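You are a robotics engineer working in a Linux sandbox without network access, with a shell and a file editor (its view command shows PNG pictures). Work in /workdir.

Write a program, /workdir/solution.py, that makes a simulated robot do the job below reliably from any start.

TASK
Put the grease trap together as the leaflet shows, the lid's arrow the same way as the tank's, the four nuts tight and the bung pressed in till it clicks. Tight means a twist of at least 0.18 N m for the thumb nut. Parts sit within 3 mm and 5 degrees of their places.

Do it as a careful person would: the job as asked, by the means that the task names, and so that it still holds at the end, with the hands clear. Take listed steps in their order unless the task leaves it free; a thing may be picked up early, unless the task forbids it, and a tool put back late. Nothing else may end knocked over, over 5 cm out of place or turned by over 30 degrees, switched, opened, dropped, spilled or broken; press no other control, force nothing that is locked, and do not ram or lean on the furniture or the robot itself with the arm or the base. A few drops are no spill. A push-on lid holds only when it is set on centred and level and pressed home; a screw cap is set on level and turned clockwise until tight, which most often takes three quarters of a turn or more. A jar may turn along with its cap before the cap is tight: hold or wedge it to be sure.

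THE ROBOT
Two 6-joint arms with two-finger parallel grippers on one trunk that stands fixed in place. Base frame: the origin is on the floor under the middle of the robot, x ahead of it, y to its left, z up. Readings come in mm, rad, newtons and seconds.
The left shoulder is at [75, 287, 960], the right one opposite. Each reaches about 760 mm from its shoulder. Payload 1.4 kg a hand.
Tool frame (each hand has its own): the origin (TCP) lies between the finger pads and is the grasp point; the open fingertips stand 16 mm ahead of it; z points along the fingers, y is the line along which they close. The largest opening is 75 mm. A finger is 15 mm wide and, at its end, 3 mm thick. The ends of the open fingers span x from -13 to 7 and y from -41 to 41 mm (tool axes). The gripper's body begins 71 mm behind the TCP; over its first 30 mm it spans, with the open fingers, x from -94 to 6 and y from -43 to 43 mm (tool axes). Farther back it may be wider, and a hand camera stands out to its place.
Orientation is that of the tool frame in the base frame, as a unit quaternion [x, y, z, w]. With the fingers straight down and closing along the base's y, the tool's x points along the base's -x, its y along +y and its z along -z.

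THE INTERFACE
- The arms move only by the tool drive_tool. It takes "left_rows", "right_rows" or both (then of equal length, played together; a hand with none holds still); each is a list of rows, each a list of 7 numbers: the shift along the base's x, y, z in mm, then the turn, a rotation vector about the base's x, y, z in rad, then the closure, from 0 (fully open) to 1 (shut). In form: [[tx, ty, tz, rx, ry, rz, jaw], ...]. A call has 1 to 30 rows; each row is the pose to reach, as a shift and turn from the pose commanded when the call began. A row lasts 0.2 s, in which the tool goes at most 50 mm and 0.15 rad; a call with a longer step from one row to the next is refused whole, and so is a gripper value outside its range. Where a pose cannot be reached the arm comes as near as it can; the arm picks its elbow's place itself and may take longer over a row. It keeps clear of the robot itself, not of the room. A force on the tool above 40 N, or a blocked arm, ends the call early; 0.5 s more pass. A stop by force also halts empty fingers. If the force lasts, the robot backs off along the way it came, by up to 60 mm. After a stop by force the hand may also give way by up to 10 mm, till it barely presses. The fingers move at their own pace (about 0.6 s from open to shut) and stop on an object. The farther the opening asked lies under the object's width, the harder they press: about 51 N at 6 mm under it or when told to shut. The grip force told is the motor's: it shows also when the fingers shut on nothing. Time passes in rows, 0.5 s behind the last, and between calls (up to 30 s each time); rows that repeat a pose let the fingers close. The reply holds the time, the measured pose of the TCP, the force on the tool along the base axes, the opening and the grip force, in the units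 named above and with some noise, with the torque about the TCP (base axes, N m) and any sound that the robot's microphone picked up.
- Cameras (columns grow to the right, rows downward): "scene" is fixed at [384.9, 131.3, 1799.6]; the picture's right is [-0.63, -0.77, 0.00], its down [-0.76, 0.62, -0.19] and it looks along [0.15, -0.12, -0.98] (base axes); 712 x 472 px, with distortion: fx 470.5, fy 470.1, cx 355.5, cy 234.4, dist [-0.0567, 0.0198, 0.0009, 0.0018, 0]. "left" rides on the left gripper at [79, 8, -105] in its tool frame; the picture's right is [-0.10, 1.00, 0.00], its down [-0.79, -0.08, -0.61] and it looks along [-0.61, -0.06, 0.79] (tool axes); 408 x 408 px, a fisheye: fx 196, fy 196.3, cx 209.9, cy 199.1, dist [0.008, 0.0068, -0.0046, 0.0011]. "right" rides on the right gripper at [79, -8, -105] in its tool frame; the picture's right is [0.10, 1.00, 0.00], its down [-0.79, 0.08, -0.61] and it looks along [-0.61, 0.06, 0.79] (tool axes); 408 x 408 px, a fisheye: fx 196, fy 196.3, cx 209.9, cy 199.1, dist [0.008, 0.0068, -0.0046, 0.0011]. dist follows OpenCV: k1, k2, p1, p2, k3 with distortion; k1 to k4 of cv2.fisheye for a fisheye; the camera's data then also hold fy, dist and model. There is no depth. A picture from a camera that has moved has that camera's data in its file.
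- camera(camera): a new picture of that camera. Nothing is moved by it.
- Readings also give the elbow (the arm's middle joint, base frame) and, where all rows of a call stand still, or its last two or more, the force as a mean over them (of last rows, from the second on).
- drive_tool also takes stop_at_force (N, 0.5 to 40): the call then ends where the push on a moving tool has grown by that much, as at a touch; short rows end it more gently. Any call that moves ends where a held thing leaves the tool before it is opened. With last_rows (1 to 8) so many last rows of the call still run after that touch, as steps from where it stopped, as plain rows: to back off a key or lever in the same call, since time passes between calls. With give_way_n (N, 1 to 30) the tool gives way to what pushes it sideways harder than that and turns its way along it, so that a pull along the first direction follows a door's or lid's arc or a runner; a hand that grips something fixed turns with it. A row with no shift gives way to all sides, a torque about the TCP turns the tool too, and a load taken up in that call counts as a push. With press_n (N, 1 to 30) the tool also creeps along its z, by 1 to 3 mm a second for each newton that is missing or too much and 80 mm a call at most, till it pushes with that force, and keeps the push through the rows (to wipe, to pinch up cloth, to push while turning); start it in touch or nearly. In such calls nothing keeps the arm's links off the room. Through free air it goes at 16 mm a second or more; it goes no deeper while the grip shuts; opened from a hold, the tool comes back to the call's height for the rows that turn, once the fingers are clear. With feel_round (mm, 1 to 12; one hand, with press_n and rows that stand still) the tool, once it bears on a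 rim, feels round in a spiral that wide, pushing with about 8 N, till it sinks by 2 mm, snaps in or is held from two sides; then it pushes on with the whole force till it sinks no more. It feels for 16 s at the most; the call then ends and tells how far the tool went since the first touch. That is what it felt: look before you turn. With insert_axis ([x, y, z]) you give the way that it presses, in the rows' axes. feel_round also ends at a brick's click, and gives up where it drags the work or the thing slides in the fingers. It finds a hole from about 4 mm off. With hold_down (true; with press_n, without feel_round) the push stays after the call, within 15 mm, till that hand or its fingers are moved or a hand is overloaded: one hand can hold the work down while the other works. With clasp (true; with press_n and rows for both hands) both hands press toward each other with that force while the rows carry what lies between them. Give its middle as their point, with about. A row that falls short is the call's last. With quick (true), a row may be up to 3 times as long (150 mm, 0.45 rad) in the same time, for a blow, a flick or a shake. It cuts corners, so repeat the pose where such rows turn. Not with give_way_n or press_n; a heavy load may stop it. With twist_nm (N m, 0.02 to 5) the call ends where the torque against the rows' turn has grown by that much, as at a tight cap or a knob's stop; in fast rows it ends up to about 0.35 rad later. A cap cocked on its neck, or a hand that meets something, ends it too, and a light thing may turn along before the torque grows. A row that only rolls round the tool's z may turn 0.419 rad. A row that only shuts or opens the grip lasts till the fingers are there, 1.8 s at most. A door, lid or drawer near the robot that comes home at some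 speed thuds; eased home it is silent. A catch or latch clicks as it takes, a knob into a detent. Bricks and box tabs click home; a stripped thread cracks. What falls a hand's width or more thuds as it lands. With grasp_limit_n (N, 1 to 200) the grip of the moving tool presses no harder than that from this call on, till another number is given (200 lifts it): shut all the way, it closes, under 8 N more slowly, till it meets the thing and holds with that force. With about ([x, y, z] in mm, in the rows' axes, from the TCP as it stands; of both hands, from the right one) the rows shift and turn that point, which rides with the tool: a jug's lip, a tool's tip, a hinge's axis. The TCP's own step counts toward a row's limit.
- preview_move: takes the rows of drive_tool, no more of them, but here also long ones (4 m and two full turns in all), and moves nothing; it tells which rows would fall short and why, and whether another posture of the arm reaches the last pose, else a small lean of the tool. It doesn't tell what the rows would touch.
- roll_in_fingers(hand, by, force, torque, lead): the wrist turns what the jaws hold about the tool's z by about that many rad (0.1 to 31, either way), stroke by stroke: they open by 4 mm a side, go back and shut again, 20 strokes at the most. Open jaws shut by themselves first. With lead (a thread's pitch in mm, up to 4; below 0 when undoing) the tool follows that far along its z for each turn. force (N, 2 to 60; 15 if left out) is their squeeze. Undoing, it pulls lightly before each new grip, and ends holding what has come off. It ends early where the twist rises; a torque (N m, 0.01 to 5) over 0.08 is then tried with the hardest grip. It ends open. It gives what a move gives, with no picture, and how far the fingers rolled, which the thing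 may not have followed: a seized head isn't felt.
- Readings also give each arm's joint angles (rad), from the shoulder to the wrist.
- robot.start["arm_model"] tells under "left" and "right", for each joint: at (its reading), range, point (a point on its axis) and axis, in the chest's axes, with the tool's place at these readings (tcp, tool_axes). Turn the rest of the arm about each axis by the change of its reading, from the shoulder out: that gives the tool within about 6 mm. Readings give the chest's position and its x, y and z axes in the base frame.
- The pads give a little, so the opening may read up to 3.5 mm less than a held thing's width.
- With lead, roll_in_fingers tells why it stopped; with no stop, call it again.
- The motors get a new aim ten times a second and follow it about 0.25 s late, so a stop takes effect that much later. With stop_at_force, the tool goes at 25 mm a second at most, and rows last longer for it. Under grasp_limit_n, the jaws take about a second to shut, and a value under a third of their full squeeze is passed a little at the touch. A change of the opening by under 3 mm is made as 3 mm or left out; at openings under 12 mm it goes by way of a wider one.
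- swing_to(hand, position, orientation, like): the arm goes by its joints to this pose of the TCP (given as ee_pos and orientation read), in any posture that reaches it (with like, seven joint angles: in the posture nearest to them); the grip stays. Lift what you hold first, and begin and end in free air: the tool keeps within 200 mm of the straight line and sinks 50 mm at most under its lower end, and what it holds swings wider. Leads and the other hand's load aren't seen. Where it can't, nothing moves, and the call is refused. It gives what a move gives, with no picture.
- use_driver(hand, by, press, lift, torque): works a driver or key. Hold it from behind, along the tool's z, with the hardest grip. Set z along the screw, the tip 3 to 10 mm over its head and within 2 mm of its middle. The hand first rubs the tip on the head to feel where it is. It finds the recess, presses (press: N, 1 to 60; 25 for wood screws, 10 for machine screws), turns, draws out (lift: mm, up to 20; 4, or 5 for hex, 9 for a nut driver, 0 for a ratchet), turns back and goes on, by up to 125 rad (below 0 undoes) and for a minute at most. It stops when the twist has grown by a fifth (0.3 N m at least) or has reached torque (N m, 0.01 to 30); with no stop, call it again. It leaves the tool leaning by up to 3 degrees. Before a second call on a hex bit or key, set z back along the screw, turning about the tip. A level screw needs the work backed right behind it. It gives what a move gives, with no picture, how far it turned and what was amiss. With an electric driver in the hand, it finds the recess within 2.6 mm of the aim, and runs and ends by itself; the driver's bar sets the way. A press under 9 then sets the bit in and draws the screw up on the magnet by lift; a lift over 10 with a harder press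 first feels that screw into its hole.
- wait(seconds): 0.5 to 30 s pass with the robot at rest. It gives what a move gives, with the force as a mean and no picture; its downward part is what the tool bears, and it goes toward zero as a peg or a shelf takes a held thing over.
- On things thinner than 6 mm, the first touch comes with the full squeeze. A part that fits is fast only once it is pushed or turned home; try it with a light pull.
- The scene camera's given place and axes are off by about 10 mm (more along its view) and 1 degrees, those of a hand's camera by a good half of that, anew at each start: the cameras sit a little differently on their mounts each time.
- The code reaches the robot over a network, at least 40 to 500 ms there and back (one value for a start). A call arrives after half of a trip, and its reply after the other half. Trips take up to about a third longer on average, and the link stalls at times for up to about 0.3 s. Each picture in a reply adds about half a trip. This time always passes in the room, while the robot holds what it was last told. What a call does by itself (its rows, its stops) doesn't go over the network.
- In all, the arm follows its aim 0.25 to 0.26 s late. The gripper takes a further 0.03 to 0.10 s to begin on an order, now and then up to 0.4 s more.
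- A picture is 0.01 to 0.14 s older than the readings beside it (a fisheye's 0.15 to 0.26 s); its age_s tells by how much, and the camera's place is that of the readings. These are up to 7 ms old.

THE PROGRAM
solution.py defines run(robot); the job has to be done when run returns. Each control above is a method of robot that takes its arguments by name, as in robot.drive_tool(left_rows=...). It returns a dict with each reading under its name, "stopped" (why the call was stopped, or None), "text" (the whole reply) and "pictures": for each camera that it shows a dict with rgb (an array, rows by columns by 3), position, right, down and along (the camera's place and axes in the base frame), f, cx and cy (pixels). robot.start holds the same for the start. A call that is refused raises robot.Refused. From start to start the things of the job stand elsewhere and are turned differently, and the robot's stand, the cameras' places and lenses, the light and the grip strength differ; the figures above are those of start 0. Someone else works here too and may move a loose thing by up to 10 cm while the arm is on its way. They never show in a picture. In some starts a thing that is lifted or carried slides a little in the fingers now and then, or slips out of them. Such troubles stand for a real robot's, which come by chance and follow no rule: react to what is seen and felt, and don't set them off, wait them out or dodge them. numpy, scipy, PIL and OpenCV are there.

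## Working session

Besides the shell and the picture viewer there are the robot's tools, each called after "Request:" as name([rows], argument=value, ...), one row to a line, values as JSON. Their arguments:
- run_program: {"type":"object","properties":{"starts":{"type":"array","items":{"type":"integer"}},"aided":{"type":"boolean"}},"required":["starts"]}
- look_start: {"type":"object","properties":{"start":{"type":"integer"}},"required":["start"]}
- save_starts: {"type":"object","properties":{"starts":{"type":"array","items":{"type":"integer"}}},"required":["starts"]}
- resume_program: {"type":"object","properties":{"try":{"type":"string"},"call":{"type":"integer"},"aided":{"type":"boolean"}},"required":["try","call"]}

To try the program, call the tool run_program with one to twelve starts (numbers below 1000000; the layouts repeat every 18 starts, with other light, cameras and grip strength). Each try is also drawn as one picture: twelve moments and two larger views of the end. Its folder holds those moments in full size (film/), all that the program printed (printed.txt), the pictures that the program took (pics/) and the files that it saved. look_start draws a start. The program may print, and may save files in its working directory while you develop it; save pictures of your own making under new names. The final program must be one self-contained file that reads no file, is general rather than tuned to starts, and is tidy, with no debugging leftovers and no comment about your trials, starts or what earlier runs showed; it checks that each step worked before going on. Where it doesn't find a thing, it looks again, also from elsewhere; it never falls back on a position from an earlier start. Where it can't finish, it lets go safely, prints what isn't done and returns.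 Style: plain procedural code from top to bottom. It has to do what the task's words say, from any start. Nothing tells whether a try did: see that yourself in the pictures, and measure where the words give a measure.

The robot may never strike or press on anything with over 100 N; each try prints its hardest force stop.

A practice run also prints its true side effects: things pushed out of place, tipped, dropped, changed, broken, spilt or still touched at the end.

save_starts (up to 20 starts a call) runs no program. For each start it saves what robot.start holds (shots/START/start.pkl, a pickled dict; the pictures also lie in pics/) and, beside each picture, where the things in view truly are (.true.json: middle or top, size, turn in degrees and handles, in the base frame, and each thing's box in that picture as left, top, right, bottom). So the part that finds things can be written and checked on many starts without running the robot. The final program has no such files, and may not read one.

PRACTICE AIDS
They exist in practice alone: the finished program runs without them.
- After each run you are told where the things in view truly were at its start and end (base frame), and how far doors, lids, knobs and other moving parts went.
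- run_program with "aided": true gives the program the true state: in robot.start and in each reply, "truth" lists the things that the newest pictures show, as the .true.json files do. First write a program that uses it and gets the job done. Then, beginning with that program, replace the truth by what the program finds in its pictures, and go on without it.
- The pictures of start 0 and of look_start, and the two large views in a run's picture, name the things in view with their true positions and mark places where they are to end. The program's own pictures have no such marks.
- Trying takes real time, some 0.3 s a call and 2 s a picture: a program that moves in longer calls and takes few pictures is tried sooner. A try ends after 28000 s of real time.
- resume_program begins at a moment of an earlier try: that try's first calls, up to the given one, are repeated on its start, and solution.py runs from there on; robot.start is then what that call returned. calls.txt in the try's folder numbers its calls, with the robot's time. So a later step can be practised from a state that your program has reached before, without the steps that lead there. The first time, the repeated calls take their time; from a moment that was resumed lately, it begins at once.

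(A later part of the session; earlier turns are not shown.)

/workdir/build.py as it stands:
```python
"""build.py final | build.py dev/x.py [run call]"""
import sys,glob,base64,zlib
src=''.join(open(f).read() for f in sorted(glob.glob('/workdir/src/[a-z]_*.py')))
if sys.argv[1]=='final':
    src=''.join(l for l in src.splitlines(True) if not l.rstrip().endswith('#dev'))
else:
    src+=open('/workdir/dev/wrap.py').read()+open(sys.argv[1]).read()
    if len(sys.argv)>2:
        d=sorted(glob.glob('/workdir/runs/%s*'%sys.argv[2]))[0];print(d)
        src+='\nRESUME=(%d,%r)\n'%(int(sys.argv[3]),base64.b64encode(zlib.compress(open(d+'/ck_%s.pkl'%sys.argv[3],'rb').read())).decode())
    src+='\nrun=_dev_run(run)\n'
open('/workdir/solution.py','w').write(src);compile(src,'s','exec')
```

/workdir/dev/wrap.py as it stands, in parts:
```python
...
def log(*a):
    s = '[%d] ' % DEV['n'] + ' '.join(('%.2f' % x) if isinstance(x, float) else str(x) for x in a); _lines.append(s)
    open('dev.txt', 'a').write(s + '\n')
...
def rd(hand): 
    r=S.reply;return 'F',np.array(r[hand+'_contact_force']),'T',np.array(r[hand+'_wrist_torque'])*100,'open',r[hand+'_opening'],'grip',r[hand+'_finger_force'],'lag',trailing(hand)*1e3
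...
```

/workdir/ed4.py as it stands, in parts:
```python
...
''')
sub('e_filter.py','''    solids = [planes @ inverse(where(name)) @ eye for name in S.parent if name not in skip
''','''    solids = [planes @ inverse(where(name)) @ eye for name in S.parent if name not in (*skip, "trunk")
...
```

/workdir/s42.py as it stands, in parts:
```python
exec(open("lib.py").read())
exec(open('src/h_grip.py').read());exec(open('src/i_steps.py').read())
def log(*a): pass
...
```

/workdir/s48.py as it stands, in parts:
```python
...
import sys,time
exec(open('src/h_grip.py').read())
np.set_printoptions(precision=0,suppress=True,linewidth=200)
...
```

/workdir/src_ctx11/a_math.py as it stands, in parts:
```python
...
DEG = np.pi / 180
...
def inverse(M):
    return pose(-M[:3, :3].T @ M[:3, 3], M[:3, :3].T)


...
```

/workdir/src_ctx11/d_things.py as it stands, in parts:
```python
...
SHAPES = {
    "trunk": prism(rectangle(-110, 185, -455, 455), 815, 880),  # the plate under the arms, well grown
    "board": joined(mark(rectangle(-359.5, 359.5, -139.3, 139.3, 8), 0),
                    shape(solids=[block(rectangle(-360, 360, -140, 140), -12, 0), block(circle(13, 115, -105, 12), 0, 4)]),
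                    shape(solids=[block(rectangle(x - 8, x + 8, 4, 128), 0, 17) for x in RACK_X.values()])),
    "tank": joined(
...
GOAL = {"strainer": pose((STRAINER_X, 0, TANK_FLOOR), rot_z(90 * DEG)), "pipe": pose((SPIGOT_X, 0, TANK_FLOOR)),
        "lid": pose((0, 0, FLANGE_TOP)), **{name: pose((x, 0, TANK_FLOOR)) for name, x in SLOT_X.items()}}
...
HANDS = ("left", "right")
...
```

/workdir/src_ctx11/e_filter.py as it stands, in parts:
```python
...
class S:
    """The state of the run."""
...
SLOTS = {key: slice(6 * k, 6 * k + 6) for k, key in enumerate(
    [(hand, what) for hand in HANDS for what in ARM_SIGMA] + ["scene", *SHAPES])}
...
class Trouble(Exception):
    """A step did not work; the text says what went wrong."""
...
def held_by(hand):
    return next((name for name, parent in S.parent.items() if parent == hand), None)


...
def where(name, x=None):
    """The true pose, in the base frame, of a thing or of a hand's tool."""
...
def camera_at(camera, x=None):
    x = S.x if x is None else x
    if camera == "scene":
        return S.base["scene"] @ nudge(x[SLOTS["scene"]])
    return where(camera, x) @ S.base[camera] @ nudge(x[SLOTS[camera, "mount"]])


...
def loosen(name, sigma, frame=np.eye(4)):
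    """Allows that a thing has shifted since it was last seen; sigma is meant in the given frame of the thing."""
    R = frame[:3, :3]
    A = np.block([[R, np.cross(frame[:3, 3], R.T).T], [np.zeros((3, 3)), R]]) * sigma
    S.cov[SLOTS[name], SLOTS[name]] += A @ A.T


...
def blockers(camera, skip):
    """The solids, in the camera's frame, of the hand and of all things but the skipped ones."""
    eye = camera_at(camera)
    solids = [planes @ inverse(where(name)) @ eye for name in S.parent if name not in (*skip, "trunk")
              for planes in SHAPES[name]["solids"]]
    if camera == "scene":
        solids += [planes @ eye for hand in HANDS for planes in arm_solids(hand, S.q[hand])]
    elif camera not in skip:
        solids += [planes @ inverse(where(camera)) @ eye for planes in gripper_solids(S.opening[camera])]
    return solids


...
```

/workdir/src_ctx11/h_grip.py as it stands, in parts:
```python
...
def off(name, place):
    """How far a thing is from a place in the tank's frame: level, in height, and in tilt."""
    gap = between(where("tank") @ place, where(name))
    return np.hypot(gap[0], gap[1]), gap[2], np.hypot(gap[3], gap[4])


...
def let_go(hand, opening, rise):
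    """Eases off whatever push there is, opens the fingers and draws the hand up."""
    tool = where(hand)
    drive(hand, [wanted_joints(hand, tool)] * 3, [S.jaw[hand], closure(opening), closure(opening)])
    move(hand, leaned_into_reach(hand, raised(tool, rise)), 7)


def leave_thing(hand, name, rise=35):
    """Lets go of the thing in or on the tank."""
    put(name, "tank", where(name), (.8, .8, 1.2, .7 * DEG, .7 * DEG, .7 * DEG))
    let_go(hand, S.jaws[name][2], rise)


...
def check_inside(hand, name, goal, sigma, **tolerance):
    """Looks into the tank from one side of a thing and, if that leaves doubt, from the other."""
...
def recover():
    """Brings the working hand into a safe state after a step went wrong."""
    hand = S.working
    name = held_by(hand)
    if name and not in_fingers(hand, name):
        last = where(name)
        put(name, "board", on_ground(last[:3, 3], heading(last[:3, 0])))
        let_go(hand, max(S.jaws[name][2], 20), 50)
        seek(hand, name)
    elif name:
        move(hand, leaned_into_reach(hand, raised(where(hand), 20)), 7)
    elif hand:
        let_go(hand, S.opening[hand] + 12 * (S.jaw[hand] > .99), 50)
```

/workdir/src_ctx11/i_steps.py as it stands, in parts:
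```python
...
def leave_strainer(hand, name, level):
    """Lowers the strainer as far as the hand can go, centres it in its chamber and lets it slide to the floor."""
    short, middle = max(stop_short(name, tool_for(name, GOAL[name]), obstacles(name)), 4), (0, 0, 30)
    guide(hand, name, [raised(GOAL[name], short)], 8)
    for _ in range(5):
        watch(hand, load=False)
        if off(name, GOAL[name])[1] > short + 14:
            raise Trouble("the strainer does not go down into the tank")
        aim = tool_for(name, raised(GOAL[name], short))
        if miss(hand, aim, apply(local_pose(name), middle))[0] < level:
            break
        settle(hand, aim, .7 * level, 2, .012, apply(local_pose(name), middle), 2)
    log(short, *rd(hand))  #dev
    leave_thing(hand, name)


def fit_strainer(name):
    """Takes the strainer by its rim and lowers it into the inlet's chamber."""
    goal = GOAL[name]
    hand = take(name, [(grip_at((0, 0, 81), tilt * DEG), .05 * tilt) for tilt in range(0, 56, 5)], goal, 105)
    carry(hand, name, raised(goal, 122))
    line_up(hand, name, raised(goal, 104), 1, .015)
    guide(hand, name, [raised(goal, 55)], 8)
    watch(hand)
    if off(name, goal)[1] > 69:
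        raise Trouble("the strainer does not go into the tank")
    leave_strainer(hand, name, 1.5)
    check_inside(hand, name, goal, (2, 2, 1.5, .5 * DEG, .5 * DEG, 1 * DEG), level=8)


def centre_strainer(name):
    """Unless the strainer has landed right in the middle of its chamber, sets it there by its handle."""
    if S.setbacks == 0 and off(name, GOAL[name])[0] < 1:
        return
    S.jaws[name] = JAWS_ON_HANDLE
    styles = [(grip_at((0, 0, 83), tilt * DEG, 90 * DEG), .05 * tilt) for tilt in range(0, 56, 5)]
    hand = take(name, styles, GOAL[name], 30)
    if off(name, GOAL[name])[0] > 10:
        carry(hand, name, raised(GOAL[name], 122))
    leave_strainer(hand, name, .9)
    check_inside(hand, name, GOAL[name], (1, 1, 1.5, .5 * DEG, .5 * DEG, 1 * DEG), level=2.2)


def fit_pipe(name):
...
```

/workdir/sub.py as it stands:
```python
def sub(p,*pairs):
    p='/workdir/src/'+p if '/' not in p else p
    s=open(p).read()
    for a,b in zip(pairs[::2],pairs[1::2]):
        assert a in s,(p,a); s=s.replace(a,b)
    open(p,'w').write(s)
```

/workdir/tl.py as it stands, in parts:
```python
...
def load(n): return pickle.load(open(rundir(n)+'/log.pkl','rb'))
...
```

```bash
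cd /workdir && ls; cat lg.sh lq.sh; ls tries 2>/dev/null | tail -3; ls -d */ | head -30; python3 s57.py 049 | tail -14
```

```text
ba0.py
build.py
chk.py
dev
e1.py
e2.py
ed1.py
ed2.py
ed3.py
ed4.py
exp
fing.pkl
fing.py
geo.pkl
geo.py
geoF.pkl
kin.py
lay.pkl
lg.sh
lib.py
lq.sh
pics
runs
s1.py
s10.py
s11.py
s12.py
s13.py
s14.py
s15.py
s16.py
s17.py
s18.py
s19.py
s2.py
s20.py
s21.py
s22.py
s23.py
s24.py
s25.py
s26.py
s27.py
s28.py
s29.py
s3.py
s30.py
s31.py
s32.py
s33.py
s34.py
s35.py
s36.py
s37.py
s38.py
s39.py
s4.py
s40.py
s41.py
s42.py
s43.py
s44.py
s45.py
s46.py
s47.py
s48.py
s49.py
s5.py
s50.out
s50.pkl
s50.py
s51.py
s52.py
s53.py
s54.pkl
s54.py
s55.py
s56.pkl
s56.py
s57.py
s58.py
s59.py
s6.py
s60.py
s7.py
s7b.py
s8.py
s9.py
shots
show.py
show2.py
solution.py
src
src_ctx10
src_ctx11
src_ctx3
src_ctx4
src_ctx5
src_ctx6
src_ctx7
src_ctx8
src_ctx9
start0
sub.py
sumr.py
tl.py
v
vis0.py
#!/bin/bash
# lg.sh run from to [pattern-to-drop]
awk -v a=$2 -v b=$3 '{n=substr($1,2)+0} n>=a && n<=b' $(ls -d /workdir/runs/$1* | sort | head -1)/dev.txt | grep -v "${4:-  see}" | sed 's/np.float64//g; s/array//g; s/  */ /g' | cut -c1-${W:-210}
#!/bin/bash
# lq.sh run from to : compact log
./lg.sh $1 $2 $3 "  see\|  load\|^ \|^$\|^<\|^During\|^Trace\|^SystemExit${4:+\\|$4}" | sed 's/ F \[.*open/ open/; s/ lag \[.*//; s/\.00//g' | cut -c1-${W:-150}
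dev/
exp/
pics/
runs/
shots/
src/
src_ctx10/
src_ctx11/
src_ctx3/
src_ctx4/
src_ctx5/
src_ctx6/
src_ctx7/
src_ctx8/
src_ctx9/
start0/
v/
049_start140 nut 2 tilt 10 1966(75/75):0.03 2040(73/75):0.04 2116(76/75):0.04 2185(69/75):0.23 2195(10/28):0.19 last 0.43
049_start140 nut 1 tilt 10 1966(75/75):0.04 2040(73/75):0.04 2115(75/75):0.03 2184(69/75):0.27 2195(11/28):0.48 last 0.36
049_start141 nut 4 tilt 10 2002(75/75):-0.01 2077(75/72):0.03 2151(74/75):0.04 2204(53/75):0.17 2204(0/28):0.41 last 0.38
049_start141 nut 3 tilt 35 1958(140/136):0.02 2033(74/75):-0.01 2108(75/75):0.02 2177(69/75):0.18 2190(13/28):0.28 last 0.33
049_start141 nut 2 tilt 10 1962(140/136):-0.01 2103(141/140):-0.03 2178(75/140):0.14 2208(30/75):0.47 2208(0/28):0.21 last 0.23
049_start141 nut 1 tilt 10 2006(76/75):-0.01 2081(75/72):-0.01 2157(76/75):0.03 2204(47/75):0.39 2210(6/28):0.22 last 0.20
049_start142 nut 4 tilt 10 1963(141/136):-0.01 2037(73/75):-0.01 2112(75/75):0.03 2181(69/75):0.21 2191(10/28):0.36 last 0.46
049_start142 nut 3 tilt 40 1995(99/100):-0.00 2095(100/97):0.01 2180(85/100):0.17 2210(30/75):0.46 2210(0/28):0.21 last 0.24
049_start142 nut 2 tilt 10 1962(140/136):-0.02 2101(139/140):0.01 2180(79/140):0.13 2202(22/75):0.44 2203(1/28):0.20 last 0.26
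049_start142 nut 1 tilt 10 1962(140/136):-0.03 2037(74/75):-0.00 2112(75/75):0.05 2185(73/75):0.26 2197(12/28):0.47 last 0.24
049_start143 nut 4 tilt 10 1972(75/75):0.03 2045(72/75):0.00 2120(75/75):0.02 2193(73/75):0.40 2206(13/28):0.58 last 0.62
049_start143 nut 3 tilt 40 1970(74/75):-0.01 2044(73/75):0.01 2118(74/75):0.02 2190(72/75):0.31 2208(18/28):0.42 last 0.45
049_start143 nut 2 tilt 10 1972(73/75):0.03 2048(76/75):0.01 2122(74/75):0.00 2194(72/75):0.43 2207(13/28):0.54 last 0.38
049_start143 nut 1 tilt 10 1966(141/136):0.03 2041(74/75):0.05 2116(75/75):0.01 2188(72/75):0.31 2202(14/28):0.35 last 0.41
```

```bash
cd /workdir && python3 s57.py 049 | awk '{print $1,$2,$3,$(NF-2)}' | sed 's/(.*//' | awk '{print $4}' | sort -n | head -5 | tr '\n' ' '; echo; W=230 ./lg.sh 049_start140 14 42 "^xx" | head -90
```

```text
2190 2191 2191 2192 2193 
[16] truth screen [289.3 26.5 0. ] yaw 0.00 tilt 0 | belief [292.1 25.2 -0.3] yaw -0.4 tilt 0.2
[18] see left board False 412 0.69 [0. 0. 0. 0. 0. 0.]
[18] see left board True 418 0.69 [-0.2 0.4 1.9 0.1 0.1 0. ]
[18] see left board True 33 0.85 [ 0.1 -0. -0. 0. -0. -0. ]
[18] see left tank None [0. 0. 0. 0. 0. 0.]
[18] see left screen True 167 0.60 [ 1. -1.4 1.4 -0. 0.3 -0.3]
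[18] closing in [ 8.3 5.5 -5.1 -0.3 0.3 1.4] F [-6.7 1. 2.7] T [-5. 2. 3.] open 25.70 grip 0.00 lag [-15.3 23.9 -14.8 -20.9 -11.9 -11.9]
[23] see left board False 408 0.64 [0. 0. 0. 0. 0. 0.]
[23] see left board True 410 0.64 [ 1.5 2. 0.3 -0.1 -0.2 -0.2]
[23] see left board True 36 0.89 [-0.4 -0.1 -0.3 0.1 0.2 0. ]
[23] see left tank None [0. 0. 0. 0. 0. 0.]
[23] see left screen True 141 0.61 [ 0.1 -0.8 -0.9 -0.1 0.6 -0.3]
[23] closing in [ 2.5 3.1 -0.4 -0.4 -0.2 1. ] F [-6.3 3.1 1.9] T [ 0. -2. -6.] open 25.80 grip 0.10 lag [ 6.3 2.7 19.4 -7.4 5. -1.7]
[28] see left board False 393 0.67 [0. 0. 0. 0. 0. 0.]
[28] see left board True 395 0.67 [-0.6 -0.7 0.3 0.2 -0.1 0.3]
[28] see left board True 39 0.86 [ 0.2 0. -0.1 -0. -0.1 -0. ]
[28] see left tank None [0. 0. 0. 0. 0. 0.]
[28] see left screen True 121 0.58 [ 0.6 -0.7 -0.3 -0.1 0.1 -0.3]
[28] closing in [ 5.3 1.9 0.9 -0.1 -0.1 0.4] F [ 3. -1.4 -2.4] T [ 3. -3. 4.] open 25.80 grip 0.20 lag [ -2.7 -13.9 -18.9 8.7 -5.2 6.9]
[32] closed in [ 1.4 3.3 -1.2 -0.5 0.4 1.3]
[32] == round screen t=45 real=79
[33] shut F [-4.9 3.1 -1. ] T [-3. -9. 6.] open 2.30 grip 53.10 lag [ -1.9 9.1 -46. 55.2 2.6 -1.2]
[34] lifted 0.00 19.48 [ 5.8 0.2 2.8 0.1 0.2 -0.1] F [ 1.4 0. -2.8] T [-7. -2. 3.] open 2.30 grip 54.40 lag [ 1.2 -21.5 -17.6 22.5 -1.6 -2.4]
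[35] lifted 1.50 32.42 [-5.3 -1.9 -0.3 -0.2 -1. -0.8] F [-5. 2.9 -0.9] T [-11. 0. -10.] open 2.30 grip 54.00 lag [ 2.6 -27.5 -5.9 4.8 12.6 3.5]
[37] see left board True 218 0.76 [ 1.1 0.5 1.4 0. -0.2 -0. ]
[37] see left board True 39 0.88 [ 0.4 -0. -0.1 -0. -0.1 -0. ]
[37] see left screen True 106 0.74 [-1.4 0.1 -0.8 -0. 0.6 0.2]
[37] load screen (108 0.74 19.5 [-0.1 0.5 -0. 0.2 -0. -0. ]) (100 0.77 20.4 [-0.1 0.5 5.8 0.1 -0.1 0. ])
[37] load screen (108 0.74 19.5 [-0.1 0.5 -0. 0.2 -0. -0. ]) (108 0.75 20.5 [ 0.1 5.1 2.6 3.7 -0.1 0.1])
[37] truth screen [287.3 32.5 31. ] yaw 0.00 tilt 3 | belief [289.7 18.8 27.5] yaw -0.5 tilt 3.7
[37] == took screen t=50 real=89
[39] see left board True 368 0.84 [ 1.4 1.9 -1.2 0. 0.1 -0.1]
[39] see left board None [0. 0. 0. 0. 0. 0.]
[39] see left tank True 364 0.85 [ 0.1 0.1 -0.1 0.1 -0.1 -0.2]
[40] see left tank True 365 0.85 [-0. 0.2 0. 0. -0. -0.1]
[40] load screen (110 0.78 21.1 [ 0. 0.7 -0.3 0.5 -0.3 0.2]) (102 0.83 24.4 [-0.1 0.4 5.1 0.1 -0.3 0.3])
[40] load screen (110 0.78 21.1 [ 0. 0.7 -0.3 0.5 -0.3 0.2]) (101 0.83 24.4 [-0.1 0.7 5.1 0.1 -0.3 0.3])
[40] truth screen [-39.6 7.7 154. ] yaw 1.00 tilt 10 | belief [-39. -3.6 150.6] yaw 0.4 tilt 9.9
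[42] see left tank True 318 0.83 [ 0.2 1.6 0.3 0.1 -0.1 0.1]
[42] load screen (108 0.79 20.1 [ 0.1 1.1 0.4 0.6 -0.4 0.1]) (102 0.83 24.3 [-0.1 0.4 5.5 0.1 -0.2 0.2])
[42] load screen (108 0.79 20.1 [ 0.1 1.1 0.4 0.6 -0.4 0.1]) (107 0.81 24.1 [ 0.1 4.1 4.3 2.7 -0.4 0.2])
[42] truth screen [-36.8 7.3 130. ] yaw 0.00 tilt 10 | belief [-36.6 -3.8 126.4] yaw -0.2 tilt 9.6
```

```bash
cd /workdir && W=230 ./lg.sh 049_start140 0 16 "^xx" | head -70; cat show.py | head -40
```

```text
[0] see left left True [-0.6 -3.4 5.3 0.4 -0.3 -0.2]
[0] see right right True [-2.1 2.1 3.2 0.3 -0.1 -0.4]
[0] see scene board True [ 1.9 2.9 4. 0.1 0.8 -0.9]
[0] == done finding the kit t=0 real=16
[0] far 0 432.44
[0] == done bringing the tank within reach t=0 real=16
[0] plan screen -39.69 left lean -2.5 [ -3.3 -50. 74.9] 76.00 take reach/room 3 2.50 short 26 leave reach/room [52, 80] -0.50
[2] see left board True 800 0.84 [-12.8 -15.4 -12.6 -2.1 2.7 -1.1]
[2] see left board True 83 0.88 [-0.1 -0.2 -0.1 0. 0.1 0.1]
[2] see left board True 83 0.88 [-0. -0. -0.1 0. 0. 0. ]
[2] see left tank True 371 0.85 [-0.3 -0.2 0.2 -0.2 -0. -0.1]
[2] see left strainer True 78 0.79 [ 0.1 -0.4 -0.5 0. 0.1 0.1]
[2] see left pipe True 18 0.81 [ 1.6 0. 0.3 -0. 0. 0. ]
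[2] see left lid True 45 0.90 [ 0.7 -0.6 0.1 0. -0. 0.2]
[2] see left bung True 20 0.82 [ 0.6 -0.2 -0. 0. 0. -0. ]
[2] see left screen True 47 0.74 [ 0.4 0.6 -0. -0. 0. -0.6]
[2] see left baffle True 26 0.90 [ 0.9 0.6 0. -0. 0. -0.2]
[2] see left weir True 22 0.91 [ 0.9 0.9 0.1 -0. -0. 0.1]
[2] see left nut 1 None [0. 0. 0. 0. 0. 0.]
[2] see left nut 2 True 21 0.91 [ 0.2 1. -0. 0. -0. 0. ]
[2] see left nut 3 True 20 0.91 [ 0.1 0.7 -0. 0. 0. 0. ]
[2] see left nut 4 True 21 0.91 [ 0.3 0.5 -0. 0. 0. -0. ]
[2] see left left True 121 0.87 [ 0. 0. -0.3 -0. -0.1 -0.1]
[2] see left tank True 372 0.85 [-0. -0.1 0.1 -0. -0. 0. ]
[4] see left board True 643 0.84 [ 0.4 2.6 4.5 0.3 -0.1 0.1]
[4] see left board True 67 0.86 [-0.1 0.4 -0.2 0. 0.1 0.1]
[4] see left board True 67 0.86 [-0. 0. -0. -0. 0. 0.]
[4] see left tank True 276 0.86 [ 0.1 -0.3 0.2 -0. 0. 0.1]
[4] see left strainer True 81 0.78 [ 0.1 0.2 0. -0.1 0.1 -0.1]
[4] see left pipe True 21 0.84 [-0.5 -0.8 -0. 0. 0. -0. ]
[4] see left lid None [0. 0. 0. 0. 0. 0.]
[4] see left bung True 24 0.87 [-0.4 -0.1 -0. 0. -0. 0. ]
[4] see left screen True 50 0.77 [ 0.1 -0.3 0.2 -0. -0. 0.3]
[4] see left baffle True 32 0.91 [-0. -0.7 -0. -0. 0. 0.3]
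[4] see left weir True 23 0.90 [ 0.3 -1. 0.1 0. -0. -0.1]
[4] see left nut 1 None [0. 0. 0. 0. 0. 0.]
[4] see left nut 2 None [0. 0. 0. 0. 0. 0.]
[4] see left nut 3 True 24 0.91 [-0.1 -0.7 0.1 -0. 0. 0. ]
[4] see left nut 4 True 26 0.87 [-0. -0.6 0. -0. 0. -0. ]
[4] see left left True 121 0.86 [ 0.1 -0.1 0.1 0. 0. -0.1]
[4] see left tank True 277 0.86 [-0.1 -0.1 0.1 -0.1 0. 0. ]
[4] plan screen -66.04 left lean -2.5 [ -3.3 -50. 74.9] 76.00 take reach/room -5 2.60 short 26 leave reach/room [62, 82] -0.50
[6] crept 2.76
[8] crept 1.97
[10] see left board True 421 0.80 [ 2.8 -5.7 2.1 -0.2 -0.7 0.6]
[10] see left board True 36 0.83 [-0.5 0.2 0.1 0.2 -0. 0.2]
[10] see left tank None [0. 0. 0. 0. 0. 0.]
[10] see left screen True 89 0.85 [ 0.6 0.5 0.1 0. -0. 0.1]
[12] see left board True 318 0.82 [-1.1 0.3 -1.9 -0.1 0.1 0. ]
[12] see left board True 33 0.88 [-0.5 -0. -0.2 -0. 0.2 0. ]
[12] see left tank None [0. 0. 0. 0. 0. 0.]
[12] see left screen True 92 0.83 [ 0.2 0.3 0.1 -0. 0.1 -0.1]
[16] truth screen [289.3 26.5 0. ] yaw 0.00 tilt 0 | belief [292.1 25.2 -0.3] yaw -0.4 tilt 0.2
"""show.py run n1 n2 ... [crop=x,y,w,h] [s=2] [raw=1]"""
from lib import *
import sys
L=logof(sys.argv[1]);ns=[int(a) for a in sys.argv[2:] if '=' not in a];o=dict(a.split('=') for a in sys.argv[2:] if '=' in a)
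crop=eval(o['crop']) if 'crop' in o else None;s=int(o.get('s',1 if crop is None else 3));ims=[];lab=[]
for p in L['pics']:
    if p['n'] in ns or not ns:
        pic=restore(p);ims.append(draw(pic,[] if 'raw' in o else [(f['uv'],f['matches']) for f in p['fits'] if 'uv' in f],s,crop=crop));lab.append(p['n'])
sheet(ims,int(o.get('cols',min(len(ims),max(1,1700//ims[0].shape[1])))),labels=lab)
```

```bash
cd /workdir && python3 show.py 049_start140 12 18 28 37 40 42 cols=3
```

```text
(no output)
```

View /workdir/v/a.png

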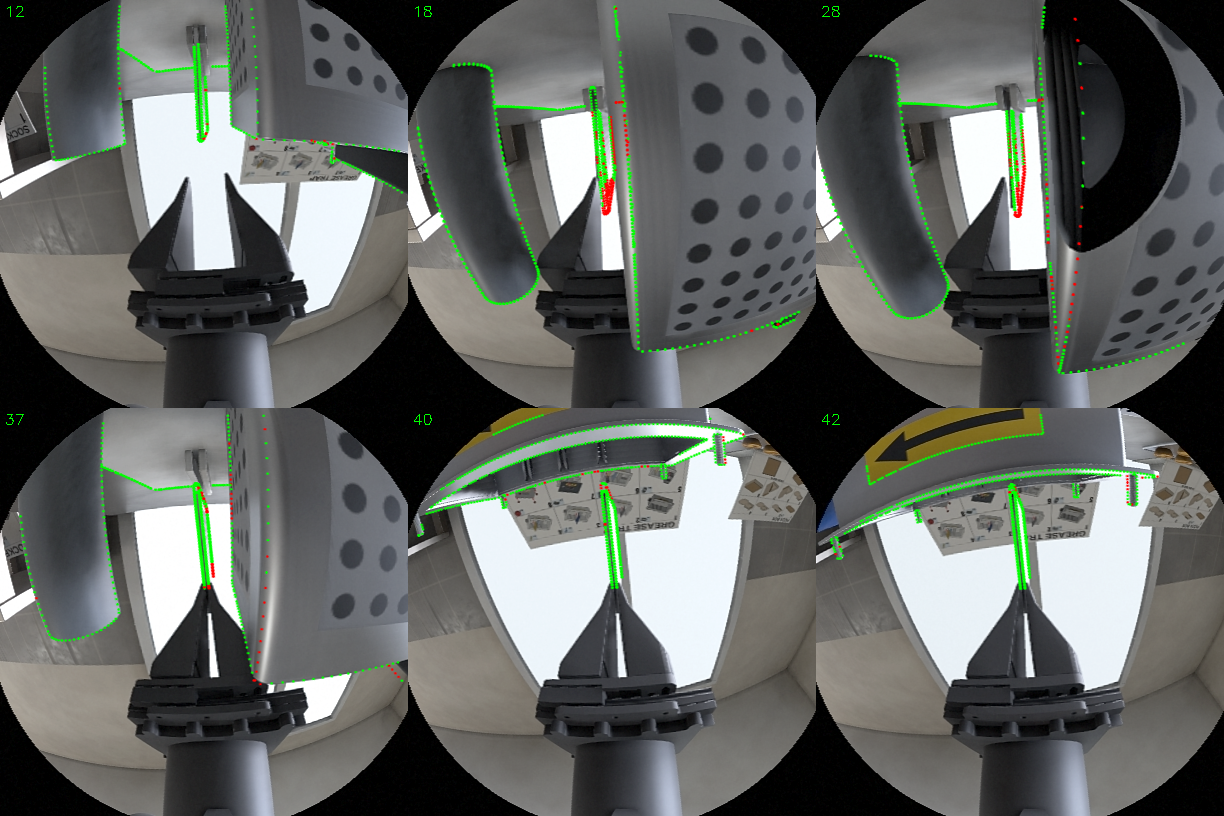

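```bash
cd /workdir && grep -n "def tell" -A22 dev/*.py | head -40; for s in 130 131 133 134 136 137 138 139 140 141 142 143; do echo "== $s"; grep -h "plan screen\|truth screen" runs/049_start$s/dev.txt | sed 's/  */ /g' | cut -c1-150 | sed -n '2p;4p;6p'; done
```

```text
dev/wrap.py:46:def tell(name):
dev/wrap.py-47-    """truth and belief, both in the tank's frame"""
dev/wrap.py-48-    t, k = truth_of(name), truth_of('tank') or DEV.get('tank')
dev/wrap.py-49-    if t is None or k is None: return log('  truth', name, 'not shown')
dev/wrap.py-50-    DEV['tank'] = k; W = pose(k['centre'][:2] + [752], rot_z(k['yaw'] * DEG)); M = inverse(where('tank')) @ where(name)
dev/wrap.py-51-    log('  truth', name, apply(inverse(W), t['centre']) - (0, 0, _HH[name.split()[0]]), 'yaw', t['yaw'] - k['yaw'], 'tilt', t['tilt'], '| belief', apply(M, (0, 0, _HH[name.split()[0]])) - (0, 0, _HH[name.split()[0]]), 'yaw %.1f tilt %.1f' % (heading(M[:3, 0]) / DEG, np.arccos(min(M[2, 2], 1)) / DEG))
dev/wrap.py-52-def checkpoint(label):
dev/wrap.py-53-    DEV['note'] = label; log('== ' + label, 't=%.0f real=%.0f' % (S.reply['time_s'], _time.time() - DEV['t0']))
dev/wrap.py-54-    _pk.dump(_state(), open('ck_%d.pkl' % DEV['n'], 'wb'))
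dev/wrap.py-55-RESUME = None
dev/wrap.py-56-def resumed(robot):
dev/wrap.py-57-    if RESUME is None: return False
dev/wrap.py-58-    for k, v in _pk.loads(_zl.decompress(_b64.b64decode(RESUME[1]))).items(): setattr(S, k, v)
dev/wrap.py-59-    S.robot = robot; DEV['n'] = RESUME[0]; take_reply(robot.wait(seconds=.5)); return True
dev/wrap.py-60-def _dev_run(main):
dev/wrap.py-61-    def run(robot):
dev/wrap.py-62-        robot = _Proxy(robot); DEV['truth'] = robot.start.get('truth')
dev/wrap.py-63-        try: main(robot)
dev/wrap.py-64-        except BaseException as e:
dev/wrap.py-65-            log('EXC', _tb.format_exc()[-1500:]); print('EXC', repr(e))
dev/wrap.py-66-        log('end real=%.0f' % (_time.time() - DEV['t0']))
dev/wrap.py-67-        _pk.dump(dict(pics=DEV['pics'], calls=DEV['calls']), open('log.pkl', 'wb'))
dev/wrap.py-68-    return run
== 130
[4] plan screen -3.91 left lean 0.0 [ 0. -42. 75.] 60.00 take reach/room 19 7.10 short 20 leave reach/room [45, 105] -0.70
[20] truth screen [295.9 21.4 39. ] yaw -1.00 tilt 2 | belief [297.8 22.4 40.6] yaw -0.6 tilt 2.0
[25] truth screen [-36.7 -3.5 124. ] yaw 0.00 tilt 9 | belief [-35.7 -3.2 126.4] yaw 0.1 tilt 9.5
== 131
[41] plan screen 24.16 right lean 0.0 [ 0. 0. 69.] 40.00 take reach/room 97 10.00 short 0 leave reach/room [60, 24] 11.40
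[51] truth screen [292.6 -30.6 30. ] yaw -12.00 tilt 1 | belief [294.2 -28. 30.2] yaw -12.8 tilt 0.8
[56] truth screen [-35. -9.4 127. ] yaw 1.00 tilt 9 | belief [-34.8 -6. 128.8] yaw 0.1 tilt 9.6
== 133
[4] plan screen -2.88 left lean 0.0 [ 0. -42. 75.] 60.00 take reach/room 21 7.70 short 20 leave reach/room [44, 101] -0.70
[22] truth screen [292.2 20.9 35. ] yaw 0.00 tilt 2 | belief [294.2 21.9 36.9] yaw -0.2 tilt 0.5
[27] truth screen [-37.7 -6.5 120. ] yaw 0.00 tilt 5 | belief [-36.8 -2.5 121.3] yaw 0.1 tilt 9.7
== 134
[4] plan screen -4.82 left lean 0.0 [ 0. -42. 75.] 72.00 take reach/room 34 5.80 short 24 leave reach/room [57, 93] -0.90
[20] truth screen [289.3 19.6 26. ] yaw 0.00 tilt 2 | belief [290.3 18.2 24.1] yaw -1.0 tilt 1.4
[25] truth screen [-36.3 -7.4 127. ] yaw 0.00 tilt 10 | belief [-36.1 -5.7 126.3] yaw -0.2 tilt 9.6
== 136
[4] plan screen -14.13 left lean -2.5 [ -3.3 -42. 74.9] 72.00 take reach/room 11 5.70 short 24 leave reach/room [43, 86] -0.90
[28] truth screen [287.9 22.4 35. ] yaw 0.00 tilt 3 | belief [289.4 22.3 36.5] yaw -0.4 tilt 2.7
[33] truth screen [-35.9 -6. 124. ] yaw 0.00 tilt 10 | belief [-36.9 -4.5 126. ] yaw 0.1 tilt 9.5
== 137
[5] plan screen 25.34 right lean 0.0 [ 0. 0. 69.] 28.00 take reach/room 162 16.00 short 0 leave reach/room [69, 28] 12.60
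[17] truth screen [288.5 21.9 36. ] yaw 0.00 tilt 1 | belief [289.4 21.9 36.9] yaw -0.2 tilt 1.4
[22] truth screen [-34.2 -3.2 129. ] yaw 0.00 tilt 10 | belief [-33.4 -2.7 130.6] yaw -0.1 tilt 10.1
== 138
[4] plan screen 1.83 left lean -2.5 [ -3.3 -15. 74.9] 48.00 take reach/room 5 4.90 short 0 leave reach/room [108, 164] 7.10
[27] truth screen [288.8 17.5 34. ] yaw 0.00 tilt 2 | belief [289.5 18.6 32.2] yaw -0.2 tilt 2.2
[32] truth screen [-35. -5.9 128. ] yaw 0.00 tilt 9 | belief [-34.7 -5.5 127. ] yaw -0.3 tilt 9.5
== 139
[4] plan screen -6.69 left lean 0.0 [ 0. -42. 75.] 72.00 take reach/room 28 5.60 short 24 leave reach/room [15, 63] -0.90
[21] truth screen [293.6 18.1 29. ] yaw 0.00 tilt 0 | belief [295.3 18. 30.2] yaw -0.6 tilt 0.1
[26] truth screen [-36.9 -4.4 124. ] yaw 0.00 tilt 10 | belief [-36.4 -3.3 126.4] yaw 0.0 tilt 9.9
== 140
[4] plan screen -66.04 left lean -2.5 [ -3.3 -50. 74.9] 76.00 take reach/room -5 2.60 short 26 leave reach/room [62, 82] -0.50
[37] truth screen [287.3 32.5 31. ] yaw 0.00 tilt 3 | belief [289.7 18.8 27.5] yaw -0.5 tilt 3.7
[42] truth screen [-36.8 7.3 130. ] yaw 0.00 tilt 10 | belief [-36.6 -3.8 126.4] yaw -0.2 tilt 9.6
== 141
[4] plan screen -5.95 left lean -2.5 [ -3.3 -30. 74.9] 60.00 take reach/room 22 3.90 short 12 leave reach/room [54, 111] -0.70
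[14] truth screen [288.9 18.5 26. ] yaw 0.00 tilt 2 | belief [290.2 17.5 22.6] yaw -0.4 tilt 1.2
[19] truth screen [-36. -5.6 134. ] yaw 0.00 tilt 9 | belief [-36. -4.5 126.3] yaw 0.0 tilt 9.7
== 142
[4] plan screen -5.37 left lean 0.0 [ 0. -42. 75.] 72.00 take reach/room 22 5.70 short 24 leave reach/room [50, 87] -0.90
[22] truth screen [291.4 20.2 35. ] yaw 0.00 tilt 0 | belief [293.8 21. 37.4] yaw -0.2 tilt 0.6
[27] truth screen [-35.8 -5.4 124. ] yaw 0.00 tilt 9 | belief [-35.1 -4.7 126.5] yaw 0.1 tilt 9.5
== 143
[4] plan screen -8.66 left lean 0.0 [ 0. -42. 75.] 72.00 take reach/room 16 6.20 short 24 leave reach/room [31, 77] -0.90
[23] truth screen [290.6 19.5 29. ] yaw 0.00 tilt 0 | belief [291. 19.3 30. ] yaw -0.1 tilt 0.1
[28] truth screen [-34.9 -4.5 125. ] yaw 0.00 tilt 9 | belief [-34.2 -4.7 128.2] yaw -0.1 tilt 9.9
```

```bash
cd /workdir && cat > s61.py <<'E'
import json,glob,numpy as np,os
for s in range(18):
    f=sorted(glob.glob(f'shots/{s}/pics/*scene*.true.json'))
    if not f: print(s,'none'); continue
    T=json.load(open(f[0]))
    if s==0: print(type(T), (T if isinstance(T,list) else list(T.items()))[:1])
    T=T if isinstance(T,list) else T.get('things',T)
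    d={t['name']:t for t in T}
    tank=[v for k,v in d.items() if 'tank' in k][0]; sc=[v for k,v in d.items() if 'screen' in k]
    if not sc: print(s,'no screen');continue
    sc=sc[0]
    c=np.array(sc.get('centre',sc.get('middle')))
    print(s,np.round(tank['centre']),tank['yaw'],c.round(),[round(float(np.hypot(c[0]-60,c[1]-y))) for y in (300,-300)])
E
python3 s61.py; grep -h "plan screen" runs/0[34]*_start{14,122,140}/dev.txt 2>/dev/null | cut -c1-150
```

```text
<class 'dict'> [('time_s', 0.0)]
0 [565. -80. 818.] -93.0 [ 576. -371.  797.] [846, 521]
1 [463. 373. 818.] -46.0 [682. 182. 797.] [633, 787]
2 [470. 382. 818.] -41.0 [703. 208. 797.] [650, 819]
3 [480. 370. 818.] -51.0 [682. 161. 797.] [637, 774]
4 [446. 362. 818.] -46.0 [665. 171. 797.] [619, 767]
5 [561. -44. 818.] -90.0 [ 585. -334.  797.] [823, 526]
6 [584. -67. 818.] -95.0 [ 583. -358.  797.] [841, 526]
7 [451. 395. 818.] -43.0 [679. 215. 797.] [625, 805]
8 [491. 412. 818.] -50.0 [698. 207. 797.] [645, 815]
9 [569. -61. 818.] -93.0 [ 579. -352.  797.] [833, 522]
10 [462. 369. 818.] -41.0 [698. 198. 797.] [646, 809]
11 [445. -15. 818.] -87.0 [ 486. -303.  797.] [738, 426]
12 [466. 373. 818.] -50.0 [671. 166. 797.] [626, 768]
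13 [452. 374. 818.] -43.0 [681. 195. 797.] [630, 794]
14 [472. 393. 818.] -37.0 [719. 240. 797.] [662, 852]
15 [451. 365. 818.] -46.0 [670. 173. 797.] [623, 772]
16 [489. 391. 818.] -48.0 [702. 193. 797.] [651, 809]
17 [450. 365. 818.] -42.0 [682. 190. 797.] [632, 792]
[0] plan screen -15.70 left -24.00 [ 0.  0. 69.] 35.00 leave reach/room [169, 150] 19.10
[4] plan screen -27.07 left -32.00 [ 0.  0. 69.] 35.00 leave reach/room [174, 124] 19.10
[32] plan screen -39.42 left -32.00 [  0. -15.  75.] 45.00 leave reach/room [161, 162] 7.70
[0] plan screen -24.93 left lean -2.5 [ -3.3 -42.   74.9] 76.00 take reach/room 7 3.30 short 24 leave reach/room [43, 67] -1.30
[4] plan screen -55.79 left lean -2.5 [ -3.3 -50.   74.9] 76.00 take reach/room -3 3.30 short 26 leave reach/room [60, 80] -1.30
[0] plan screen -28.04 left lean -2.5 [ -3.3 -42.   74.9] 76.00 take reach/room 7 2.50 short 24 leave reach/room [43, 67] -0.90
[4] plan screen -66.49 left lean -2.5 [ -3.3 -50.   74.9] 76.00 take reach/room -5 2.60 short 26 leave reach/room [61, 80] -0.50
[0] plan screen -28.49 left lean -2.5 [ -3.3 -42.   74.9] 76.00 take reach/room 6 2.50 short 24 leave reach/room [44, 66] -0.90
[4] plan screen -64.92 left lean -2.5 [ -3.3 -50.   74.9] 76.00 take reach/room -5 2.50 short 26 leave reach/room [60, 79] -0.50
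[0] plan screen -28.49 left lean -2.5 [ -3.3 -42.   74.9] 76.00 take reach/room 6 2.50 short 24 leave reach/room [44, 66] -0.90
[4] plan screen -68.70 left lean -2.5 [ -3.3 -50.   74.9] 76.00 take reach/room -6 2.60 short 26 leave reach/room [60, 79] -0.50
[0] plan screen -26.89 left lean -2.5 [ -3.3 -42.   74.9] 76.00 take reach/room 9 2.50 short 24 leave reach/room [49, 78] -0.90
[4] plan screen -75.15 left lean -2.5 [ -3.3 -50.   74.9] 76.00 take reach/room -8 2.60 short 26 leave reach/room [62, 81] -0.50
[0] plan screen -39.69 left lean -2.5 [ -3.3 -50.   74.9] 76.00 take reach/room 3 2.50 short 26 leave reach/room [52, 80] -0.50
[4] plan screen -66.04 left lean -2.5 [ -3.3 -50.   74.9] 76.00 take reach/room -5 2.60 short 26 leave reach/room [62, 82] -0.50
```

```bash
cd /workdir && python3 - <<'E'
from sub import sub
sub('e_filter.py','''    """The solids, in the camera's frame, of the hand and of all things but the skipped ones."""
    eye = camera_at(camera)
    solids = [planes @ inverse(where(name)) @ eye for name in S.parent if name not in (*skip, "trunk")
              for planes in SHAPES[name]["solids"]]
''','''    """The solids, in the camera's frame, of the hand and of all things but the skipped ones.

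    A carried thing is grown a little, so that its outline is not taken for an edge that lies just behind it."""
    eye = camera_at(camera)
    solids = [(planes - (0, 0, 0, 1.2 * (S.parent[name] in HANDS))) @ inverse(where(name)) @ eye
              for name in S.parent if name not in (*skip, "trunk") for planes in SHAPES[name]["solids"]]
''')
sub('h_grip.py','''    """Brings the working hand into a safe state after a step went wrong."""
    hand = S.working
    name = held_by(hand)
''','''    """After a step went wrong, trusts the bearings less and brings the working hand into a safe state."""
    hand = S.working
    if hand is None:
        return
    S.cov[SLOTS[hand, "offset"], SLOTS[hand, "offset"]] += .003 ** 2 * np.eye(6)
    loosen("tank", (1.5, 1.5, 0, 0, 0, .4 * DEG))
    name = held_by(hand)
''','''    elif hand:
        let_go(hand, S.opening[hand] + 12''','''    else:
        let_go(hand, S.opening[hand] + 12''')
sub('i_steps.py','''    leave_strainer(hand, name, .9)
    check_inside(hand, name, GOAL[name], (1, 1, 1.5, .5 * DEG, .5 * DEG, 1 * DEG), level=2.2)
''','''    leave_strainer(hand, name, .9)
    if off(name, GOAL[name])[0] > 1.5 + .2 * S.setbacks:
        raise Trouble("the strainer stands aside of its place")
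''','''    leave_strainer(hand, name, 1.5)
    check_inside(hand, name, goal, (2, 2, 1.5, .5 * DEG, .5 * DEG, 1 * DEG), level=8)
''','''    leave_strainer(hand, name, 1.5)
''','''    log(short, *rd(hand))  #dev
    leave_thing(hand, name)
''','''    log(short, *rd(hand))  #dev
    leave_thing(hand, name)
    check_inside(hand, name, GOAL[name], (2, 2, 1.5, .5 * DEG, .5 * DEG, 1 * DEG), level=8)
''')
E
cat dev/stop.py dev/full.py; W=170 ./lg.sh 049_start137 224 262 "  load\|^ " | cut -c1-170 | head -70
```

```text
DEV['troubles']=3; DEV['stop']='weir'; DEV['trace']=1
DEV['troubles']=7
[224] see left board True 203 0.84 [ 0.3 -0.2 -0.1 0. -0. -0.1]
[224] see left board None [0. 0. 0. 0. 0. 0.]
[224] see left lid True 314 0.88 [-0.1 -0.1 0.1 0.2 -0.1 -0. ]
[224] truth lid [-258.7 -45.5 39. ] yaw 90.00 tilt 0 | belief [-260.6 -45.8 38.9] yaw 89.9 tilt 0.7
[224] == took lid t=387 real=453
[226] see left board True 132 0.84 [ 1.1 -0.8 -0.1 -0.1 -0.1 -0. ]
[226] see left board None [0. 0. 0. 0. 0. 0.]
[226] see left tank True 114 0.88 [-0.2 -0.6 0.1 -0. -0. 0. ]
[227] see left tank True 113 0.88 [-0.1 -0.1 0.1 0. -0. 0. ]
[227] truth lid [ 2.5 -66.2 148. ] yaw 0.00 tilt 0 | belief [ 2.4 -67.4 148.4] yaw -0.2 tilt 0.2
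[230] see left tank True 29 0.87 [ 4.5 -0.5 1.3 0. -0.3 0. ]
[230] truth lid [ 2.1 1.9 145. ] yaw 0.00 tilt 3 | belief [ -3.1 1.5 144.5] yaw -0.1 tilt 3.0
[234] depths [ -3.5 -8.4 -16. -11.1] [ 1. -1.6 141.8] tilt [-1.3 3. ]
[236] see left tank False 9 0.41 [0. 0. 0. 0. 0. 0.]
[236] see left tank True 31 0.86 [ 5.7 -2.3 1.8 -0.2 -0.6 -0. ]
[236] truth lid [ 6.1 2.7 141. ] yaw 0.00 tilt 4 | belief [ -2.6 4.1 138.1] yaw -0.1 tilt 3.2
[236] depths [ 0.2 -5.2 -12.5 -7.1] [ -2.2 3.3 138.1] tilt [-1.4 2.8]
[238] see left tank True 29 0.87 [ 2.4 -0.5 0.4 -0.1 -0.2 -0. ]
[238] truth lid [ 8.9 -1.5 141. ] yaw 0.00 tilt 4 | belief [ -1.9 0.4 138.4] yaw -0.2 tilt 3.2
[238] depths [ -0.3 -5.2 -12.6 -7.7] [ -1.6 -0.4 138.5] tilt [-1.3 2.9]
[240] see left tank None [0. 0. 0. 0. 0. 0.]
[240] truth lid [ 11. 0.4 142. ] yaw 0.00 tilt 4 | belief [ 1.3 3.4 140.5] yaw 0.0 tilt 3.3
[240] depths [ -1.1 -9.8 -15.9 -7.2] [ 1.9 2.7 140.5] tilt [-2.3 2.4]
[242] see left tank None [0. 0. 0. 0. 0. 0.]
[242] truth lid [ 12. -0.6 141. ] yaw 0.00 tilt 4 | belief [ 1.9 2.2 139. ] yaw -0.1 tilt 3.1
[242] depths [ -0.6 -6.8 -13.5 -7.3] [ 2.3 1.5 139. ] tilt [-1.6 2.6]
[244] see left tank True 27 0.87 [3.2 0.5 0.5 0.1 0. 0. ]
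[244] truth lid [ 10. -0.5 142. ] yaw 0.00 tilt 4 | belief [ -2.4 1.7 139.5] yaw -0.1 tilt 3.7
[244] TROUBLE lid the lid does not go over the studs
[244] == trouble lid t=441 real=511
[245] far 0 500.83
[245] holds 1.18 8.48 8.40
[247] see left board True 130 0.78 [-1.4 2.1 -0.3 0.3 0.2 0.1]
[247] see left board None [0. 0. 0. 0. 0. 0.]
[247] see left tank True 108 0.88 [-2.2 1.4 -0.6 -0. 0.2 0.3]
[248] see left tank True 109 0.87 [-0.5 0.1 -0. -0. 0. 0. ]
[248] truth lid [ 12.4 -69.7 149. ] yaw 0.00 tilt 1 | belief [ 7.2 -71.7 151. ] yaw -0.9 tilt 1.4
[251] see left tank True 31 0.85 [ 3.4 -0.5 0.7 0. -0.2 -0.1]
[251] truth lid [ 6.1 2.7 146. ] yaw 0.00 tilt 3 | belief [ -3.2 1.6 145.7] yaw -0.3 tilt 3.1
[255] depths [ -3.7 -9.8 -17.4 -11.4] [ 0.4 -2. 142.6] tilt [-1.6 3. ]
[257] see left tank True 28 0.86 [ 2.3 0.5 0.4 0.1 -0.1 -0. ]
[257] truth lid [ 9.1 2.5 138. ] yaw 0.00 tilt 3 | belief [ -1.9 1.3 137.8] yaw -0.2 tilt 3.3
[257] depths [ 0.7 -4.8 -12.4 -6.8] [ -1.5 0.5 137.8] tilt [-1.5 2.9]
[259] see left tank None [0. 0. 0. 0. 0. 0.]
[259] truth lid [ 16. 0.2 134. ] yaw 0.00 tilt 5 | belief [ 6.1 -1.8 134.3] yaw -0.4 tilt 4.9
[259] depths [ 8. -2.1 -12.7 -2.6] [ 6.9 -2.9 134.3] tilt [-2.6 4.1]
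[261] see left tank None [0. 0. 0. 0. 0. 0.]
[261] truth lid [ 16.1 2.2 135. ] yaw 0.00 tilt 5 | belief [ 5.5 0.5 134.9] yaw -0.8 tilt 4.8
[261] depths [ 7.1 -2.4 -13. -3.5] [ 6.2 -0.7 135. ] tilt [-2.5 4.2]
```

```bash
cd /workdir && for s in 130 131 133 134 136 137 138 139 140 141 142 143; do echo -n "$s: "; awk '/== took lid/{f=1} /== done lid/{f=0} f && /see (left|right) tank/{printf "%s/%s ", $6, $7}' runs/049_start$s/dev.txt | cut -c1-170; echo; done; echo "DEV['troubles']=3; DEV['stop']='done lid'" > dev/stop.py; python3 build.py dev/stop.py 049_start137 224
```

```text
130: 157/0.90 158/0.90 [0./0. [0./0. [0./0. [0./0. 25/0.83 104/0.85 

131: 120/0.81 120/0.80 192/0.85 132/0.84 151/0.80 182/0.83 104/0.76 

133: 180/0.88 180/0.88 [0./0. 28/0.84 23/0.87 25/0.87 57/0.80 40/0.83 

134: 189/0.89 184/0.89 85/0.90 98/0.86 73/0.87 80/0.87 128/0.84 96/0.83 

136: 166/0.90 168/0.90 [0./0. 16/0.87 [0./0. 16/0.90 32/0.81 36/0.75 

137: 114/0.88 113/0.88 29/0.87 9/0.41 31/0.86 29/0.87 [0./0. [0./0. 27/0.87 108/0.88 109/0.87 31/0.85 28/0.86 [0./0. [0./0. [0./0. [0./0. [0./0. [0./0. 109/0.84 199/0.81 132/0

138: 189/0.88 186/0.88 17/0.88 26/0.85 48/0.86 49/0.84 95/0.82 

139: 154/0.88 154/0.87 [0./0. [0./0. 8/0.56 10/0.71 [0./0. 12/0.79 23/0.82 

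140: 163/0.87 164/0.88 [0./0. [0./0. [0./0. 19/0.78 35/0.77 41/0.85 

141: 168/0.87 169/0.87 [0./0. 22/0.85 21/0.86 27/0.81 61/0.81 107/0.84 

142: 136/0.88 137/0.89 [0./0. [0./0. [0./0. [0./0. 57/0.83 

143: 158/0.87 158/0.86 [0./0. [0./0. 13/0.77 14/0.66 11/0.83 22/0.76 88/0.77 

/workdir/runs/049_start137
```

Request:
resume_program(try="049_start137", call=224, aided=true)

```text
start 137: the program ran to its end; ended at 457 s after 38 calls; force stops 0; side effects: none; picture: runs/051_start137/film.png
truly, at the start (base frame, mm): grease trap tank middle [445.0, -15.0, 818.0], turned -87.0 degrees; perforated screen middle [486.0, -303.0, 797.0], turned -87.0 degrees; arched baffle middle [480.0, -203.0, 798.0], turned -87.0 degrees; low weir middle [483.0, -253.0, 788.0], turned -87.0 degrees; crumb strainer middle [341.0, -237.0, 798.0], turned 3.0 degrees; outlet pipe middle [347.0, -346.0, 792.0], turned -87.0 degrees; trap lid middle [388.0, 244.0, 768.0], turned 3.0 degrees; thumb nut middle [291.0, 101.0, 761.0], turned -87.0 degrees; thumb nut middle [295.0, 41.0, 761.0], turned -87.0 degrees; thumb nut middle [298.0, -19.0, 761.0], turned -87.0 degrees; thumb nut middle [302.0, -79.0, 761.0], turned -87.0 degrees; inspection bung middle [305.0, -138.0, 765.0], turned -87.0 degrees; white parts board middle [403.0, -18.0, 754.0], turned -87.0 degrees
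truly, at the end (base frame, mm): grease trap tank middle [445.0, -15.0, 818.0], turned -87.0 degrees; trap lid middle [446.0, -16.0, 881.0], turned -87.0 degrees; thumb nut middle [291.0, 101.0, 761.0], turned -87.0 degrees; thumb nut middle [295.0, 41.0, 761.0], turned -87.0 degrees; thumb nut middle [298.0, -19.0, 761.0], turned -87.0 degrees; thumb nut middle [301.0, -79.0, 761.0], turned -87.0 degrees; inspection bung middle [305.0, -138.0, 765.0], turned -87.0 degrees; white parts board middle [403.0, -18.0, 754.0], turned -87.0 degrees; grease trap leaflet middle [767.0, 2.0, 873.0], turned -97.0 degrees
truly, parts that move: pizza box left front ear turns from 90 (shut) to 0 (open) degrees: -0 at the start, -0 to -0 on the way, -0 at the end
EXC SystemExit()
```

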